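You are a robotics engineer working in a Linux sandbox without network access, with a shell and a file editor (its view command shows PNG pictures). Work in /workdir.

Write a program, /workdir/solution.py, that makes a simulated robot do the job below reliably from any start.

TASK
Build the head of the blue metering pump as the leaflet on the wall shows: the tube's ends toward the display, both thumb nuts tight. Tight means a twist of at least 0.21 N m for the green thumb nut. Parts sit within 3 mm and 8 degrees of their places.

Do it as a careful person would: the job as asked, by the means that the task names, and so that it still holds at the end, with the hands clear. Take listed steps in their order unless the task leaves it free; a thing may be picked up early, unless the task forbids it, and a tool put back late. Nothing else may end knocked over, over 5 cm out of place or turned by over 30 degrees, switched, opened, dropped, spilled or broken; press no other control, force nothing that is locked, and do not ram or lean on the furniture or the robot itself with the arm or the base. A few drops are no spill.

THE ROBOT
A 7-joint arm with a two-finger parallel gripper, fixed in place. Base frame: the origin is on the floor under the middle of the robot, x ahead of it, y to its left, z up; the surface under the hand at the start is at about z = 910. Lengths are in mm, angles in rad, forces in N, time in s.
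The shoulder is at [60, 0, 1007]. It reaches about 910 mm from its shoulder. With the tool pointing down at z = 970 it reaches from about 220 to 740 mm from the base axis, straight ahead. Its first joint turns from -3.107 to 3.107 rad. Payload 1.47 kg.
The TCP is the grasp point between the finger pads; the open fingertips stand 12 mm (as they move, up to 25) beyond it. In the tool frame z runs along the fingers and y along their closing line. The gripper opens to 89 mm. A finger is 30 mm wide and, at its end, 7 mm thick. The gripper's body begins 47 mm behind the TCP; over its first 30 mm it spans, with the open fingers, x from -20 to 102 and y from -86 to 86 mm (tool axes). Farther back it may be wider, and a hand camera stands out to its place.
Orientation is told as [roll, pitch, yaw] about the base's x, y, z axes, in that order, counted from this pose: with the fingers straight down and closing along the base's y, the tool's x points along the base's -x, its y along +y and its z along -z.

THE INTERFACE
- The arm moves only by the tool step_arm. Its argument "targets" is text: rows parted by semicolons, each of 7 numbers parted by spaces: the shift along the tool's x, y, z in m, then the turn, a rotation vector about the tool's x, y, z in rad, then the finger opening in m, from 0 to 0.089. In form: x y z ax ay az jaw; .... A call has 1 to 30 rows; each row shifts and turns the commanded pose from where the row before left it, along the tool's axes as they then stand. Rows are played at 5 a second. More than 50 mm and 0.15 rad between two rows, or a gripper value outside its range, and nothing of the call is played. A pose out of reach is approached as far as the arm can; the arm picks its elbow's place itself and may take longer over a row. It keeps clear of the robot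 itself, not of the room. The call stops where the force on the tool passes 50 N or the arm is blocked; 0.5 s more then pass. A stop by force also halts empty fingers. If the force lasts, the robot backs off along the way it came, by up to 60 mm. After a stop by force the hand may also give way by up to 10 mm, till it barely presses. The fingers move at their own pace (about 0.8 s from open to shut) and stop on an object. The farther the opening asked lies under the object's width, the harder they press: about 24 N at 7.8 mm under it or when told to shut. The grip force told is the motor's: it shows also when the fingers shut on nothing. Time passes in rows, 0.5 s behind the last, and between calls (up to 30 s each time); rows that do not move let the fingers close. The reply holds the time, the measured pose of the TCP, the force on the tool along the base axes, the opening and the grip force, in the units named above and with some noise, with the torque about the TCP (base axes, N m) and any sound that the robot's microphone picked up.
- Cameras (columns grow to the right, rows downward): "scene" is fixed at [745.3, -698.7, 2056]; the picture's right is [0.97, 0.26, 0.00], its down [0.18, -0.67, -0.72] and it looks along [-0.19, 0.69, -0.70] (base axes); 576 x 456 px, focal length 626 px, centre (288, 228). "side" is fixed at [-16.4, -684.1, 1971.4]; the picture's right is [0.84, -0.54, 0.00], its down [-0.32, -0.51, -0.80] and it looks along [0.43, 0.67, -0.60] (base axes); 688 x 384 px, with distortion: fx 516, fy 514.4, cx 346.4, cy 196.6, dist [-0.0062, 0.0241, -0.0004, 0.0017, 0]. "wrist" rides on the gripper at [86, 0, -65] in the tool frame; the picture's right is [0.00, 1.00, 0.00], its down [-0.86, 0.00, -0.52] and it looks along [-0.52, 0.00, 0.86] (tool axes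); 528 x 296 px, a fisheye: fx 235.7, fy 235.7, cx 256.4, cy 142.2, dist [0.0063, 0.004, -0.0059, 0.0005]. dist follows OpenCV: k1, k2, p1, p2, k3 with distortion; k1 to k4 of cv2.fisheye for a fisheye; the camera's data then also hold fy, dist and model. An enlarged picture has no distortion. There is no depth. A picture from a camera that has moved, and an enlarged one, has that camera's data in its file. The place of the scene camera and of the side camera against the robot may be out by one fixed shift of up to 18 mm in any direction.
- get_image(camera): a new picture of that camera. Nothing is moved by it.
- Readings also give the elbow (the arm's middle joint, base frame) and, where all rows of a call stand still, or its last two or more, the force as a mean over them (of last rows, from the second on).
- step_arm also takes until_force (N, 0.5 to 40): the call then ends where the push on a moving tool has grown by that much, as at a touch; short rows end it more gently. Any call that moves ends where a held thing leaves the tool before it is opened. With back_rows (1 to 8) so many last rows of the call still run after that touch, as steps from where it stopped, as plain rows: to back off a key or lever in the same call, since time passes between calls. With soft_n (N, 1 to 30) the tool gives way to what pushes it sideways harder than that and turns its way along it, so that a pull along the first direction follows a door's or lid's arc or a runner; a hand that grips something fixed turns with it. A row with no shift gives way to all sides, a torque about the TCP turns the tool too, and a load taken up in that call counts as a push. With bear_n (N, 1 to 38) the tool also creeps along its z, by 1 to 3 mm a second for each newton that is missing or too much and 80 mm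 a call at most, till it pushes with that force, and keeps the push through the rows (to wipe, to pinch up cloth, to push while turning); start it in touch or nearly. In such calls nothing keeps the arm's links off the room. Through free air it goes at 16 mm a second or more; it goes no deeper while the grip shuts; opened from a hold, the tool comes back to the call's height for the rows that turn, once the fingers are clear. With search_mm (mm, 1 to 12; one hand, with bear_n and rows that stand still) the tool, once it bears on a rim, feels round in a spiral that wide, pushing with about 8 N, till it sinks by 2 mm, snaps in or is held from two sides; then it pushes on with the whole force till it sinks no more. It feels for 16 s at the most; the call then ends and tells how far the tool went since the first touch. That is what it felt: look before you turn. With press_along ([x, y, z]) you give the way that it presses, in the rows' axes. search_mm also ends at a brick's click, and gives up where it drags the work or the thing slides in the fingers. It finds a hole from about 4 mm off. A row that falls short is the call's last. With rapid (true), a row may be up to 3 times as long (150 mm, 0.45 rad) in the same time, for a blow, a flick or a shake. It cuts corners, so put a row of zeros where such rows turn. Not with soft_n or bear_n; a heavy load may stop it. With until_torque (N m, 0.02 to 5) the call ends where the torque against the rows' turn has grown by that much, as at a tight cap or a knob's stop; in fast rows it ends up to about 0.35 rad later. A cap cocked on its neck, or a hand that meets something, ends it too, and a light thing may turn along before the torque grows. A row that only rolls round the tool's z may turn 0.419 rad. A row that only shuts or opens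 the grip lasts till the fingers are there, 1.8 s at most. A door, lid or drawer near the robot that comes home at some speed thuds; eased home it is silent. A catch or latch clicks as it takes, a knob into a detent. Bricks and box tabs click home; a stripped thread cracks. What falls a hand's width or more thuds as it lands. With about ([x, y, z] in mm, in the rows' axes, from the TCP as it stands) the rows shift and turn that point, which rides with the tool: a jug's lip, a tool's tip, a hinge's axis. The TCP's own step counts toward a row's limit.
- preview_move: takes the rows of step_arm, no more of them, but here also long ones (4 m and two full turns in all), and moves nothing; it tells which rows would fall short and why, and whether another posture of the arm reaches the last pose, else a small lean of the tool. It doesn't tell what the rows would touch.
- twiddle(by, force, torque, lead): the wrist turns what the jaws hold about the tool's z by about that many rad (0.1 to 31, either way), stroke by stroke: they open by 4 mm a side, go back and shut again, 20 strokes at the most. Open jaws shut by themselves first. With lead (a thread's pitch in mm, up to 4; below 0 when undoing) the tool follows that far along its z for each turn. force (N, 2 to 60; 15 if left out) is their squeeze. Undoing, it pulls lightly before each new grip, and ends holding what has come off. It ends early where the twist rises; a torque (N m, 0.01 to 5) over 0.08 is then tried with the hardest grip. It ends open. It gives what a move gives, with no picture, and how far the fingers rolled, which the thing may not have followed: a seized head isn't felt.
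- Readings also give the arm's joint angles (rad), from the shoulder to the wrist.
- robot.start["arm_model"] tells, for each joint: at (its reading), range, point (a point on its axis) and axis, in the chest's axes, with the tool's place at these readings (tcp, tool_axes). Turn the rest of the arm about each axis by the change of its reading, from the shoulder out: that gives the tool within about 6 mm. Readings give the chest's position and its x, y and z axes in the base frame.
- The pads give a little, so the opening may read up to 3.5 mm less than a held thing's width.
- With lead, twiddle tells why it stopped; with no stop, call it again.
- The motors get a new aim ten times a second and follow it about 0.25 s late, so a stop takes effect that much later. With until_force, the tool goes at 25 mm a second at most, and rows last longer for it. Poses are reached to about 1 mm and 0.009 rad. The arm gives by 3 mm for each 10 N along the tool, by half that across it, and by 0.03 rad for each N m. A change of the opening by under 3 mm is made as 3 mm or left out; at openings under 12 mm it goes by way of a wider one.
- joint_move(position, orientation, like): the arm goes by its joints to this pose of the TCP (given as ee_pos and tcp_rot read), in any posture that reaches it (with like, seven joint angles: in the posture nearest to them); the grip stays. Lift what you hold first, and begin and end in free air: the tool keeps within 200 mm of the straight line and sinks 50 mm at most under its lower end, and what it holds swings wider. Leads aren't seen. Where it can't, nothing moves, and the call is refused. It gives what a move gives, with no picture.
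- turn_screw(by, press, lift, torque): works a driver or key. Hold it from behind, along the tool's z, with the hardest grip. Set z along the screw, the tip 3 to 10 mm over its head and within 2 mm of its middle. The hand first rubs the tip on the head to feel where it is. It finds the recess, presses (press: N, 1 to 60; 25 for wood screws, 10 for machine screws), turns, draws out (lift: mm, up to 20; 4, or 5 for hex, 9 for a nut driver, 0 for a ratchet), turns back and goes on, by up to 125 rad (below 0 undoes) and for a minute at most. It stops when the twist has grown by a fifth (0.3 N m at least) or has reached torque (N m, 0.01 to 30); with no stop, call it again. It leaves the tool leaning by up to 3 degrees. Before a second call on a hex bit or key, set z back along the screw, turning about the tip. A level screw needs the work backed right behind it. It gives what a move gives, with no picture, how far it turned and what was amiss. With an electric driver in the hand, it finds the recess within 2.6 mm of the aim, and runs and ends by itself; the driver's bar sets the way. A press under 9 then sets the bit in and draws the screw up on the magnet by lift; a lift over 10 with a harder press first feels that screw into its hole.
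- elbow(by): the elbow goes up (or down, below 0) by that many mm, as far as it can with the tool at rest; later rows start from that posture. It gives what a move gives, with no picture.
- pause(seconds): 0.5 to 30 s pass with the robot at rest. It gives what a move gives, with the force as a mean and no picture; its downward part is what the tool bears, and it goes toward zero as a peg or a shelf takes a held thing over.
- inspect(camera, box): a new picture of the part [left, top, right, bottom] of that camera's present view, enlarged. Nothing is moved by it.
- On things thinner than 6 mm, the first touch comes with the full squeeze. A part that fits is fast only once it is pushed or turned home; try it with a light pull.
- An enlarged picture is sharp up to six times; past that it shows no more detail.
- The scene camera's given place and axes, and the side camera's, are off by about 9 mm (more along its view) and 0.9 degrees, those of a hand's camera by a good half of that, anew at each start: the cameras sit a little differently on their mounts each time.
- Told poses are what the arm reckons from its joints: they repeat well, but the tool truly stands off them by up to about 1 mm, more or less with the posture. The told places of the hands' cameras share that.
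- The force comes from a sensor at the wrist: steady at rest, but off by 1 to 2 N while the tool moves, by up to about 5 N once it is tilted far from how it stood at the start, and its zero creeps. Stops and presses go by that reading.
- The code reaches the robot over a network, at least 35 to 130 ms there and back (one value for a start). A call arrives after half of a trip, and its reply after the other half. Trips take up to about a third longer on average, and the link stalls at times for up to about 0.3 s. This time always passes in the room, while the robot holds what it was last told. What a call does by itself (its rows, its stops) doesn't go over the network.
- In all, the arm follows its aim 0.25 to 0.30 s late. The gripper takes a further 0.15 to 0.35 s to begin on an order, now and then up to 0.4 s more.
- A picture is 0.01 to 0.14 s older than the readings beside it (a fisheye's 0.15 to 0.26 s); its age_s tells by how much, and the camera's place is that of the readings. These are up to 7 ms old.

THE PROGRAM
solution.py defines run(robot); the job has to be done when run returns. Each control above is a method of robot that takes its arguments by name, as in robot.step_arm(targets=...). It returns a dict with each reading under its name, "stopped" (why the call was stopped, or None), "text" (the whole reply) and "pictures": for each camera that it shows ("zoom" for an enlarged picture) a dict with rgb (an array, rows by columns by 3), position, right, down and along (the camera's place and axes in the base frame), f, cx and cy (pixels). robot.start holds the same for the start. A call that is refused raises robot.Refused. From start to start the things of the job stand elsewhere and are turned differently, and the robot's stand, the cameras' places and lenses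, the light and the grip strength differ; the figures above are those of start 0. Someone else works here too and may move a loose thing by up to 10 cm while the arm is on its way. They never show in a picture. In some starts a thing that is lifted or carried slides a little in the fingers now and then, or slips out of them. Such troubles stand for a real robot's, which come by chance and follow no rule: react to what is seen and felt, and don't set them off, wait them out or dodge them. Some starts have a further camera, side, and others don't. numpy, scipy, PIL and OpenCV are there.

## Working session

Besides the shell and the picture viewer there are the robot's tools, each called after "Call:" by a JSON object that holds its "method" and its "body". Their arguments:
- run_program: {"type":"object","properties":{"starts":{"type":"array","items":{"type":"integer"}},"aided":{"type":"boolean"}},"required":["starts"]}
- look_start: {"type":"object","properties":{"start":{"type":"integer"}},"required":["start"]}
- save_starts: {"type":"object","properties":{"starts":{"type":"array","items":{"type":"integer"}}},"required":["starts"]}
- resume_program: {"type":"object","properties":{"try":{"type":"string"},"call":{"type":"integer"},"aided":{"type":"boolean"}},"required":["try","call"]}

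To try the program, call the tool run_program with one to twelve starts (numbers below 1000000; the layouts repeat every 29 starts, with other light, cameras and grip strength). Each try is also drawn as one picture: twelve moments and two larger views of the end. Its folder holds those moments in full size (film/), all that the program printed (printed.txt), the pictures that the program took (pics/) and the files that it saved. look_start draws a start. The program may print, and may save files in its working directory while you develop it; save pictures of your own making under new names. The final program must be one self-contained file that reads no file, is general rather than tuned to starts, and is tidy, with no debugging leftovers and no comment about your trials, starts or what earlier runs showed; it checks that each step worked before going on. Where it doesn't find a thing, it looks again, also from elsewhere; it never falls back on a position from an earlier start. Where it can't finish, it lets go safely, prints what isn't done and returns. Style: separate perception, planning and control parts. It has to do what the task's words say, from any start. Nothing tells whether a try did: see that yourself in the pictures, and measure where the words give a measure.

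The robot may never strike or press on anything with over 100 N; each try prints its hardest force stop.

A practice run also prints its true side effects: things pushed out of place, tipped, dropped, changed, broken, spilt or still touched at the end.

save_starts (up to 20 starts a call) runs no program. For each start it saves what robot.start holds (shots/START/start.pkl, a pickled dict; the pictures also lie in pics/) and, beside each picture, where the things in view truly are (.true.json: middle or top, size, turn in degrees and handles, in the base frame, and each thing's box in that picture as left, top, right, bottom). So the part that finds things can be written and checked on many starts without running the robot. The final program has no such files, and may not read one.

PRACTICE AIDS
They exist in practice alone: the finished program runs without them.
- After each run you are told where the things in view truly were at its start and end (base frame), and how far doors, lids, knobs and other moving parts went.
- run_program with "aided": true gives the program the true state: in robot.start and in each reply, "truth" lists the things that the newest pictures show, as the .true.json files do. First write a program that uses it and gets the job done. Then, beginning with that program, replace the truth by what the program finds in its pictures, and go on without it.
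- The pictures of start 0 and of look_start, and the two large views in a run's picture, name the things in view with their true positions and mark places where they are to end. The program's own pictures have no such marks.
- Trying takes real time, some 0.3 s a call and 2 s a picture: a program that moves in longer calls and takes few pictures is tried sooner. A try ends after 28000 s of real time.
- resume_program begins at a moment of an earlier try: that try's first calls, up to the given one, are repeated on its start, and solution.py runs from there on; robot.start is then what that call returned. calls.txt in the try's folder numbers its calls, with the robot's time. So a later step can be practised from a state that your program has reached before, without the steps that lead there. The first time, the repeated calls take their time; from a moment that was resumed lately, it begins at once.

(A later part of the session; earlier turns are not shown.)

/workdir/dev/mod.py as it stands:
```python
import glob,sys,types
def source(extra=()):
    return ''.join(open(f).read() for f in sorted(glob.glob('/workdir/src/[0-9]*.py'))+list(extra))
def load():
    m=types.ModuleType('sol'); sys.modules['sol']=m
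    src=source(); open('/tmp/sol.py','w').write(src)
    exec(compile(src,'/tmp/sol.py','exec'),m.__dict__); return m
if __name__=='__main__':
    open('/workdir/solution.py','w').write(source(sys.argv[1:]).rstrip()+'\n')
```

```bash
cd /workdir; cat src/50_plan.py src/60_arm.py; cat dev/log.py
```

```text
# ==================================================================================================
# Planning
# ==================================================================================================

AMPLE = 15.0                # room beyond which more is of no use
SPREAD, RELEASE = 12.0, 8.0     # opening beyond a part's width, to take it and to let it go
HOVER = 14.0                # how high a part is brought over its shaft, pin or studs
DETOUR = 25.0               # the gain in merit for which a part is set down and taken anew


def turn_between(start, start_winding, goal):
    """The change of yaw from one pose to another, the way round that the last joint allows."""
    return winding(goal) - start_winding + wrap(azimuth(goal[:3, 3]) - azimuth(start[:3, 3]))


def trace(start, start_winding, stations, step):
    """Closely spaced poses through the stations."""
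    poses, wound = [], start_winding
    for goal in stations:
        shift = goal[:3, 3] - start[:3, 3]
        turn, tip = turn_between(start, wound, goal), slant_of(goal) - slant_of(start)
        count = np.ceil(max(np.linalg.norm(shift) / step, np.linalg.norm([turn, *tip]) / 0.12, 1))
        for share in np.arange(1, count + 1) / count:
            poses.append(frame(start[:3, 3] + share * shift, yaw_of(start) + share * turn,
                               *slant_of(start) + share * tip))
        start, wound = goal, winding(goal)
    return poses


def facing_out(position, lean, wound=0.0):
    """The hand at a position, with the camera on the side away from the robot unless wound."""
    return frame(position, azimuth(position) + PI + wound, lean)


def lookout_stations():
    """Poses from which the camera sweeps the whole bench."""
    return [facing_out(SHOULDER + apply(frame(yaw=bearing), (320, 0, 240)), 0.7)
            for bearing in (0.0, 0.7, -0.7)]


def survey_stations(pump, attempt):
    """Poses high over the bench from which the camera sees all round the pump, from many sides."""
    out = outward(pump)
    left = np.cross((0, 0, 1), out)
    middle = pump + (0, 0, 260) + apply(frame(yaw=2.4 * attempt), (min(10 * attempt, 25), 0, 0))
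    return [within_reach(facing_out(middle + ahead * out + aside * left, lean))
            for ahead, aside, lean in ((-200, 0, 0.65), (-230, -20, 0.2), (-190, -170, 0.25),
                                       (-60, -200, 0.4), (-50, -130, 0.9), (20, 0, 0.8),
                                       (-50, 130, 0.9), (-70, 130, 0.35), (-200, 140, 0.4))]


def calibration_stations(pump):
    return [within_reach(facing_out(pump + [0, 0, 145] - 25 * outward(pump), 0.0, wound))
            for wound in (-1.9, 0.0, 1.9)]


def clearance(pose, boxes, points):
    """How far boxes that ride with a pose stay off the points; AMPLE at most."""
    points = apply(inverse(pose), points)
    near = ((points > boxes.min(axis=(0, 1)) - AMPLE) & (points < boxes.max(axis=(0, 1)) + AMPLE))
    return box_distance(points[near.all(axis=1)], boxes).min(initial=AMPLE)


def merit(hand, opening, points, lift=20.0):
    """The room round the hand in this pose, less what is awkward about it and lifting from it."""
    wound, spare = abs(winding(hand)), slack(raised(hand, lift))
    twisted = wound + 100 * max(wound - 2.7, 0)
    strained = 0.4 * max(30 - spare, 0) + 6 * max(-spare, 0)
    folded = 0.3 * max(300 - np.linalg.norm(stretch(hand)), 0)
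    straight = 80 * max(0.45 - wrist_bend(hand), 0)
    cramped = 120 * max(azimuth(SHOULDER + stretch(hand)) - MAST_SIDE, 0)
    room = clearance(hand, hand_boxes(opening), points)
    return room - 2 * max(4 - room, 0) - twisted - strained - folded - straight - cramped


def rate_grips(scene, part, grips, tried):
    """For each grip: its merit for taking this part, which should stay in view.

    Grips that are like the poses already tried in vain count for less.
    """
    kind, level = part.kind, part.level
    points, body = scene.obstacles(level, but=part), apply(inverse(scene.pump), part.solid[::5])
    ratings = []
    for grip in grips:
        hand = part.pose @ grip.hand
        hidden = screened(apply(inverse(scene.pump) @ hand, CAMERA), body, HOUSING_BOX).mean()
        sunk = max(level + SKIM - 0.8 - tip_height(hand, kind.width), 0)
        repeated = sum(max(1 - distance(hand, pose) / 60, 0) for pose in tried)
        penalty = grip.penalty + 12 * hidden + 100 * sunk + 20 * repeated
        ratings.append(merit(hand, kind.width + grip.excess + SPREAD, points) - penalty)
    return np.array(ratings)


def best_spot(scene, part, hands):
    """The pose on the bench that has most room for a part, and for these hand poses round it."""
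    kind, points = part.kind, scene.obstacles(scene.bench, but=part)

    def rating(spot, free):
        room = min(merit(spot @ hand, kind.width + SPREAD, points) for hand in hands)
        return room - max(kind.radius + 30 - free, 0) - 0.01 * gap(spot, part.pose)

    places = [(frame((x, y, scene.bench)), free) for x, y, free in scene.clearings]
    spots = [(place @ frame(yaw=yaw), free) for place, free in (*places, (part.spot, np.inf))
             for yaw in np.arange(12) * PI / 6]
    return max(spots, key=lambda spot: rating(*spot))[0]


def plan_fitting(scene, part, seat, tried):
    """The best grip for going straight to the seat, its rating, and the best for the seat alone."""
    kind = part.kind
    points = scene.obstacles(scene.pump[2, 3] + kind.floor, but=part)
    count = kind.turns or 12
    seats = [seat @ frame(yaw=2 * PI * k / count) for k in range(count)]
    takings, lift = rate_grips(scene, part, kind.grips, tried), kind.entry + HOVER - seat[2, 3]
    grips, ratings, fittings = [], [], []
    for index, place in product(np.argsort(-takings)[:400 // count], seats):
        grip = replace(kind.grips[index], seat=place)
        start, goal = part.pose @ grip.hand, scene.pump @ place @ grip.hand
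        fitting = merit(goal, kind.width + RELEASE, points, lift)
        turn = turn_between(start, winding(start), goal)
        grips.append(grip)
        ratings.append(takings[index] + fitting - 2 * abs(turn))
        fittings.append(fitting - grip.penalty)
    return grips[np.argmax(ratings)], max(ratings), grips[np.argmax(fittings)]


def plan_transfer(scene, part, seat, tried):
    """The grip that takes a part to its seat; if none suits both places, to where one does."""
    kind = part.kind
    direct, rating, wanted = plan_fitting(scene, part, seat, tried)
    if rating > -DETOUR:
        return direct
    grips = [*kind.grips, *kind.rough]
    takings = rate_grips(scene, part, grips, tried)
    grip = grips[takings.argmax()]
    landing = raised(grip.hand, max(SKIM - tip_height(grip.hand, kind.width), 0))
    spot = best_spot(scene, part, [landing, wanted.hand])
    others = replace(scene, loose=[other for other in scene.loose if other is not part])
    _, later, _ = plan_fitting(others, Part(kind, spot, spot[2, 3]), seat, [])
    if min(takings.max(), later) < rating + DETOUR:
        return direct
    return grip if grip.excess else replace(grip, landing=spot @ landing)


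def next_tilts(part):
    """The tilts that take a toppled part a quarter turn at most toward standing."""
    if part.tilt > 0.75 * PI:
        return [PI / 2]
    return [0, PI] if len(part.kind.drums) == 1 else [0]


def handlings(part, goals):
    """Grips that take a round part as it lies and land it at the origin at one of these tilts.

    It turns as the hand changes its lean; what is left of the turn, it does itself as it settles.
    """
    kind = part.kind
    _, bottom, top = kind.drums[-1]
    band = [(0, 0, z) for z in np.arange(bottom + 0.5, top)]
    spins = [0] if part.turns else np.arange(12) * PI / 6
    grips = []
    for goal, facing, lean, aside in product(goals, (-1, 1), LEANS, range(-12, 13, 2)):
        hand = grip_on(aside, 0, (facing < 0) * PI, lean, kind.width, SKIM)
        held = inverse(hand) @ rested(kind.drums, part.tilt)
        x, _, z = apply(held, band).T
        hold = ((np.abs(x) < 14) & (z > 0.5 - finger_reach(kind.width))).sum()
        wanted = lean + facing * (goal - part.tilt)
        left = wanted - np.clip(wanted, LEANS[0], LEANS[-1])
        if hold >= 4 and abs(left) < 0.35:
            landing = rested(kind.drums, goal - facing * left) @ inverse(held)
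            drop = max(SKIM - tip_height(landing, kind.width), 0)
            penalty = drop + 20 * abs(left) + 1.5 * max(11 - hold, 0) + 3 * abs(lean - 0.1)
            grips += [Grip(frame(yaw=spin) @ inverse(held), penalty, landing=raised(landing, drop))
                      for spin in spins]
    return sorted(grips, key=lambda grip: grip.penalty)


def plan_righting(scene, part, tried):
    """The grip that sets a toppled part down a step nearer upright.

    Where there is no room for the grip that turns it, it is only carried to where there is.
    """
    def best(grips):
        ratings = rate_grips(scene, part, grips, tried)
        return ratings.max() + grips[0].penalty, grips[ratings.argmax()]

    turnings = handlings(part, next_tilts(part))
    rating, grip = best(turnings)
    hands = [grip.landing]
    if rating < 0:
        _, grip = best(handlings(part, [part.tilt]))
        hands = [grip.landing, rested(part.kind.drums, part.tilt) @ turnings[0].hand]
    return replace(grip, landing=best_spot(scene, part, hands) @ grip.landing)


def plan_stroke(nut):
    """The hand's poses for a clockwise stroke on a nut; it leans only if the reach asks for it."""
    for lean in np.arange(0, 0.51, 0.1):
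        hand = frame((0, 0, 9.5), lean=lean) @ frame((0, 0, finger_reach(NUT.width)))
        stroke = [raised(facing_out(nut[:3, 3], 0.0, wound), THREAD_PITCH * wound / (2 * PI)) @ hand
                  for wound in np.linspace(0.7, -0.7, 13)]
        if min(slack(raised(pose, 10)) for pose in stroke) > 0:
            break
    return stroke


def hover(hand, height):
    return tipped(backed_off(hand, height))


def climb(hand, level):
    """Stations from a pose to a level over it: clear of the work, then inward if the reach ends."""
    clear = hover(hand, np.clip(level - hand[2, 3], 0, 150))
    return [clear, within_reach(raised(clear, max(level - clear[2, 3], 0)))]


def approaches(scene, start, goal):
    """Stations from which a held part, already turned, may cover the last stretch to its goal.

    Onto the pump it comes from the front or the back, which is the short way and between the studs.
    """
    ways = [((start - goal)[:3, 3] * min(120 / (gap(start, goal) + 1e-6), 1), 25)]
    if gap(goal, scene.pump) < 80 < gap(start, scene.pump):
        ways += [(side * 120 * scene.pump[:3, 0], 0) for side in (-1, 1)]
    return [([frame(way) @ goal, goal], penalty) for way, penalty in ways]


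def plan_route(scene, start, start_winding, goal, opening, held):
    """Stations up, across and down to the goal, and the least room along them.

    A held part is carried no higher than the things on the way ask, so that it cannot fall far.
    """
    things, boxes = scene.things(), hand_boxes(opening)
    everything = np.vstack([things, scene.walls])

    def room(hand):
        free = clearance(hand, boxes, everything)
        return min(free, clearance(hand @ held.pose, held.kind.boxes, things)) if held else free

    def lowest_free(hand):
        enough = max(room(goal) - 1, 6) if held and gap(hand, goal) < 80 else AMPLE
        best = (-np.inf, None)
        for height in np.arange(floor, scene.bench + 291, 10):
            free = room(tipped(raised(hand, height - hand[2, 3])))
            if free > best[0] + 1:
                best = (free, height)
            if free >= enough:
                break
        return best[1]

    def arched(stations, inward):
        path = [start, *trace(start, start_winding, stations, 20)]
        bulge = inward * np.sin(np.linspace(0, PI, len(path)))
        path = [frame(-by * outward(hand[:3, 3])) @ hand for by, hand in zip(bulge, path)]
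        needed = ndimage.maximum_filter1d([lowest_free(hand) for hand in path], 3)
        needed[[0, -1]] = np.maximum(needed[[0, -1]], (start[2, 3], goal[2, 3]))
        heights = np.minimum(np.maximum.accumulate(needed),
                             np.maximum.accumulate(needed[::-1])[::-1])
        return [tipped(raised(hand, height - hand[2, 3])) for hand, height in zip(path, heights)]

    floor = goal[2, 3] - (goal[2, 3] - scene.bench - (68 if held else 165)) // 10 * 10
    routes = []
    for inward in (0, 60, 120, 180):
        for stations, penalty in approaches(scene, start, goal) if held else [([goal], 0)]:
            path = arched(stations, inward)
            free = min(room(hand) for hand in path)
            lack = max(min(room(path[0]), room(path[-1]), 12) - 2 - free, 0)
            cost = 30 * lack + penalty + max(hand[2, 3] for hand in path) + len(path)
            routes.append((cost, lack, [*path, goal], free))
        _, lack, route, free = min(routes, key=lambda entry: entry[0])
        if not lack:
            break
    return route, free


def pinched(part, grip):
    """Where a part (hand frame) comes to sit once the pads have centred and squared it."""
    pose = inverse(grip.hand)
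    pose[[0, 2], 3] += apply(part.pose, grip.hand[:3, 3])[[0, 2]]
    return Part(part.kind, pose)


# ==================================================================================================
# Control
# ==================================================================================================

FELL_SHORT = "the arm fell short"


def numbers(values):
    return " ".join(f"{value:.6f}" for value in values)


class Arm:
    """Moves the hand, works the fingers and takes pictures."""

    def __init__(self, robot):
        self.robot = robot
        self.reading = robot.start
        self.jaw = min(self.width, FULL_OPENING)
        self.aim = self.pose
        self.mount = np.eye(4)
        self.lens = self.picture()

    @property
    def pose(self):
        pose = frame(self.reading["ee_pos"])
        pose[:3, :3] = Rotation.from_euler("xyz", self.reading["tcp_rot"]).as_matrix()
        return pose

    @property
    def width(self):
        return self.reading["width"]

    @property
    def winding(self):
        """The present winding, with the last joint telling which way round the hand is turned."""
        told = -self.reading["joint angles"][6]
        return told + wrap(winding(self.pose) - told)

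    def call(self, control, **arguments):
        try:
            return getattr(self.robot, control)(**arguments)
        except self.robot.Refused as refusal:
            self.aim = self.pose
            raise Setback(f"the robot refused {control}: {refusal}") from refusal

    def follow(self, poses, **options):
        """Runs through closely spaced poses; returns why the robot stopped early, if it did.

        The joints stick a little, so the commanded pose is reckoned by averaging the readings.
        """
        for first in range(0, len(poses), 30):
            rows = []
            for pose in poses[first:first + 30]:
                step = change_of(TOOL_IN_HAND @ inverse(self.aim) @ pose @ TOOL_IN_HAND)
                rows.append(numbers([*step[:3] / 1000, *step[3:], self.jaw / 1000]))
                self.aim = pose
            self.reading = self.call("step_arm", targets="; ".join(rows), **options)
            error = change_of(inverse(self.aim) @ self.pose)
            short = np.linalg.norm(error[:3]) > 6 or np.linalg.norm(error[3:]) > 0.06
            if self.reading["stopped"] or short:
                self.aim = self.pose
                return self.reading["stopped"] or FELL_SHORT
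        self.aim = self.aim @ nudge(0.35 * error)
        return None

    def move(self, *stations, step=40.0, **options):
        """Goes through the stations in straight lines and comes to rest."""
        poses = trace(self.aim, self.winding, stations, step)
        stop = self.follow(poses + poses[-1:] * 2, **options)
        if stop is FELL_SHORT and self.raise_elbow():
            reached = np.argmin([distance(self.aim, pose) for pose in poses])
            poses = trace(self.aim, self.winding, poses[reached:], step)
            stop = self.follow(poses + poses[-1:] * 2, **options)
        if stop and "robot's body" in stop:     # it stays blocked until it is swung off the mast
            self.follow([raised(frame(SHOULDER, -0.012) @ frame(-SHOULDER) @ self.aim, 6)] * 2)
        return stop

    def raise_elbow(self):
        """Brings the elbow back up if the hand's turns have swung it out; tells if they had."""
        swung = abs(np.cross(outward(self.aim[:3, 3]), self.reading["elbow"] - SHOULDER)[2]) > 60
        if swung:
            self.reading = self.call("elbow", by=200)
            self.aim = self.pose
        return swung

    def grip(self, opening):
        self.jaw = float(np.clip(opening, 0, FULL_OPENING))
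        self.follow([self.aim])

    def feel_for_hole(self):
        """Works the held part into its hole, then eases off what still strains it sideways."""
        self.follow([self.aim] * 2, bear_n=6, search_mm=3)
        self.follow([self.aim] * 4, soft_n=1.5)
        self.aim = self.pose

    def twist(self, stroke, torque):
        """Turns clockwise through the poses, up to this torque; returns the torque that it met."""
        before = self.reading["ft_torque"][2]
        stop = self.follow(stroke, until_torque=torque)
        if stop and "torque grew" not in stop:
            raise Setback("the hand was stopped in its turn")
        return torque if stop else self.reading["ft_torque"][2] - before

    def picture(self, camera="wrist"):
        picture = self.call("get_image", camera=camera)["pictures"][camera]
        if camera != "wrist":
            return View(picture)
        return View(picture, self.mount, self.pose, self.width)

    def close_up(self, point, radius):
        """An enlarged wrist picture of the ball of this radius round the point."""
        local = apply(inverse(self.pose @ self.lens.in_hand @ self.mount), [point])
        half = np.clip(self.lens.focal * radius / np.linalg.norm(local), 44, 146)
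        size = np.array(self.lens.rgb.shape[1::-1])
        middle = np.clip(self.lens.pixels(local)[0], half, size - half)
        box = [int(round(value)) for value in (*(middle - half), *(middle + half))]
        picture = self.call("inspect", camera="wrist", box=box)["pictures"]["zoom"]
        return View(picture, self.mount, self.pose, self.width)




# ---- development logging ----
import sys, pickle, traceback, os
np.set_printoptions(precision=2, suppress=True, linewidth=200)
def _p(T): return f"[{T[0,3]:.1f} {T[1,3]:.1f} {T[2,3]:.1f} y{np.degrees(yaw_of(T)):.0f} l{np.degrees(slant_of(T)[0]):.0f}]"
def _c(T): return change_of(T)*[1,1,1,57.3,57.3,57.3]
class _Proxy:
    def __init__(s, robot): s.r=robot; s.start=robot.start; s.Refused=robot.Refused; s.n=globals().get('_N0',0); s.t=0; s.truth=None; s.low=False
    def __getattr__(s, name):
        def call(**k):
            r=getattr(s.r,name)(**k); s.n+=1; s.t=r.get('time_s',s.t)
            if r.get('truth'): s.truth=r['truth']
            if name not in ('inspect','get_image','preview_move'):
                with open('joints.txt','a') as f: print(s.n,name[:4],r['ee_pos'],r['tcp_rot'],r['joint angles'],r['elbow'],r['width'],r['stopped'] or '',*[l for l in r['text'].split('\n') if 'short' in l or 'reach' in l],file=f)
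            snd=[l for l in r['text'].split('\n') if l.startswith('heard')]
            if r.get('stopped') or snd or name in ('twiddle','elbow') or 'search_mm' in k or 'soft_n' in k:
                print(f"  #{s.n} t={s.t} {name[:4]} {' '.join(f'{a}={b}' for a,b in k.items() if a not in ('targets','by','lead','torque'))} STOP={str(r.get('stopped')).split(';')[0][:70]} {snd or ''} {r.get('ee_pos')} w={r.get('width')} F={r.get('ft_force')}", *[l for l in r['text'].split('\n') if l.startswith('fingers')])
            if 'elbow' in r and r['elbow'][2]<1130 and not s.low: print('  LOW ELBOW',s.n,r['elbow'])
            if 'elbow' in r: s.low=r['elbow'][2]<1130
            return r
        return call
_R=None; _recs=[]; _states={}; _quiet=[0]; _A=None
def _pk(x): return ('part',x.kind.name,x.pose.copy()) if isinstance(x,Part) else x
def _vw(v): return dict(v.__dict__,rgb=cv2.imencode('.png',v.rgb.astype(np.uint8))[1])
def _wrap_fn(name, show, rec=False, hush=True):
    f=globals()[name]
    def g(*a,**k):
        a0=[_pk(x) for x in a[1:]]
        _quiet[0]+=hush
        try: out=f(*a,**k)
        finally: _quiet[0]-=hush
        if _quiet[0]: return out
        m=show(out,*a,**k)
        if m: print(f"  #{_R.n} {name}: {m}")
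        if m and rec: _recs.append((_R.n,name,_vw(a[0][0] if isinstance(a[0],list) else a[0]),[x.name if isinstance(x,Kind) else x for x in a0],[_pk(x) for x in out]))
        return out
    globals()[name]=g
def _snap(A):
    sc=A.scene
    return dict(mount=A.arm.mount,fitted=[_pk(p) for p in A.fitted],held=_pk(A.held),origin=A.origin,jaw=A.arm.jaw,aim=A.arm.aim,
                scene=sc and (sc.pump,[_pk(p) for p in sc.loose],sc.clutter.astype(np.int16),sc.walls.astype(np.int16)),clearings=sc and sc.clearings)
def _wrap_m(cls,name,say=True):
    f=getattr(cls,name)
    def g(self,*a,**k):
        global _A; _A=self
        if say: print(f"#{_R.n} t={_R.t} {name} {a[0].kind.name if a and hasattr(a[0],'kind') else ''} at {_p(self.arm.pose)}")
        _states[_R.n]=(name,[_pk(x) for x in a],_snap(self))
        return f(self,*a,**k)
    setattr(cls,name,g)
def _scene(s,views,*a):
    _recs.append((_R.n,'survey',[_vw(v) for v in views],s.pump,[_pk(p) for p in s.fitted]))
    return f"pump {_p(s.pump)} "+'; '.join(p.kind.name[:3]+_p(frame(p.middle,yaw_of(p.pose),*slant_of(p.pose))) for p in s.loose)
_wrap_fn('map_bench',_scene)
_wrap_fn('identify',lambda o,v,kind,spot,r: f"{kind.name} off={o[0].pose[:2,3]-spot[:2,3]} at {o[0].middle} tilt={np.degrees(o[0].tilt):.0f} agree={o[1]:.2f}",True)
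def _stray(o,views,pump,fitted,seat):
    _recs.append((_R.n,'stray',[_vw(v) for v in views],pump,[_pk(p) for p in fitted]))
    return 'None' if o is None else f"{o.middle} tilt={np.degrees(o.tilt):.0f}"
_wrap_fn('find_stray',_stray)
_wrap_fn('find_askew',lambda o,views,pump,seat: _stray(o,views,pump,[],seat))
_wrap_fn('plan_righting',lambda o,scene,part,tried: f"hand={_p(part.pose@o.hand)} wind={winding(part.pose@o.hand):.2f} room={clearance(part.pose@o.hand,hand_boxes(part.kind.width+SPREAD),scene.obstacles(part.level,part)):.1f} land={_p(o.landing)} wind={winding(o.landing):.2f} room={clearance(o.landing,hand_boxes(part.kind.width+SPREAD),scene.obstacles(scene.bench,part)):.1f}")
_wrap_fn('find_in_hand',lambda o,v,held: f"{held.kind.name} change={o[0].middle-held.middle} {_c(o[0].pose@inverse(held.pose))[3:]} agree={o[1]:.2f}",True)
_wrap_fn('refine',lambda o,v,part,*a,**k: f"{part.kind.name} off={o[0].middle-part.middle} agree={o[1]:.2f}" ,True)
_wrap_fn('refine_freely',lambda o,v,part: f"{part.kind.name} at {o[0].middle} tilt={np.degrees(o[0].tilt):.0f} agree={o[1]:.2f}",True)
_f=find_seated
def find_seated(views,pump,seat,height):
    if len(views)==1: return _f(views,pump,seat,height)
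    _quiet[0]+=1
    try: out=_f(views,pump,seat,height)
    finally: _quiet[0]-=1
    if out: print('  ALREADY SEATED',seat.kind.name,height)
    return out
_wrap_fn('calibrate',lambda o,*a: f"mount={_c(o[0])}")
_wrap_fn('find_plate',lambda o,*a: None if o is not None else 'NONE')
_wrap_fn('fit',lambda o,v,outline,guess,*a: f"plate change={o[0][:3,3]-guess[:3,3]} {np.degrees(yaw_of(o[0])-yaw_of(guess)):.2f} n={v[0].sees(apply(o[0],outline[:,:3])).sum()} agree={o[1]:.2f}")
_wrap_fn('plan_transfer',lambda o,scene,part,seat,tried: f"hand={_p(part.pose@o.hand)} roll={slant_of(part.pose@o.hand)[1]:.2f} wind={winding(part.pose@o.hand):.2f} slack={slack(part.pose@o.hand):.0f} room={clearance(part.pose@o.hand,hand_boxes(part.kind.width+SPREAD),np.vstack([scene.things(but=part),scene.walls])):.1f} "+(f"seat={_p(scene.pump@o.seat@o.hand)}" if o.seat is not None else f"LANDING={o.landing is not None and _p(o.landing)}"))
def _route(o,scene,start,w,goal,opening,held):
    if o[1]<8: return f"top={max(T[2,3] for T in o[0]):.0f} room={o[1]:.1f}"
_wrap_fn('plan_route',_route)
for _n in ('survey','install','insert','tighten','let_go','set_down'): _wrap_m(Assembler,_n)
_run=run
def run(robot):
    global _R
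    out=sys.stdout; sys.stdout=open('log.txt','w',buffering=1); _R=_Proxy(robot)
    try: _run(_R)
    except Exception: traceback.print_exc(file=sys.stdout); print('CRASH')
    pickle.dump(_recs,open('recs.pkl','wb')); pickle.dump(_states,open('states.pkl','wb'))
    sys.stdout=out
    print(' | '.join(l.strip().replace('; looking again','')[:60] for l in open('log.txt') if not l.startswith((' ','#')))[-500:])

_tw=Arm.twist; _tws=[]
def _twist(self,stroke,torque):
    try: out=_tw(self,stroke,torque)
    except Setback: print('  twists',' '.join(_tws)); _tws.clear(); raise
    _tws.append(f"{out:.2f}/{np.linalg.norm(self.reading['ft_force']):.0f}")
    if out>0.24: print(f"  twists n={len(_tws)} lean={slant_of(stroke[0])[0]:.1f}",' '.join(_tws),f"at {wrap(yaw_of(stroke[0])-yaw_of(self.pose))+0.117:.2f}"); _tws.clear()
    return out
Arm.twist=_twist
```

```bash
cd /workdir/dev; python3 mod.py /workdir/dev/log.py; cd ..; python3 -c "import solution"; wc -l solution.py; cp -r src /tmp/src_v8
```

```text
1844 solution.py
```

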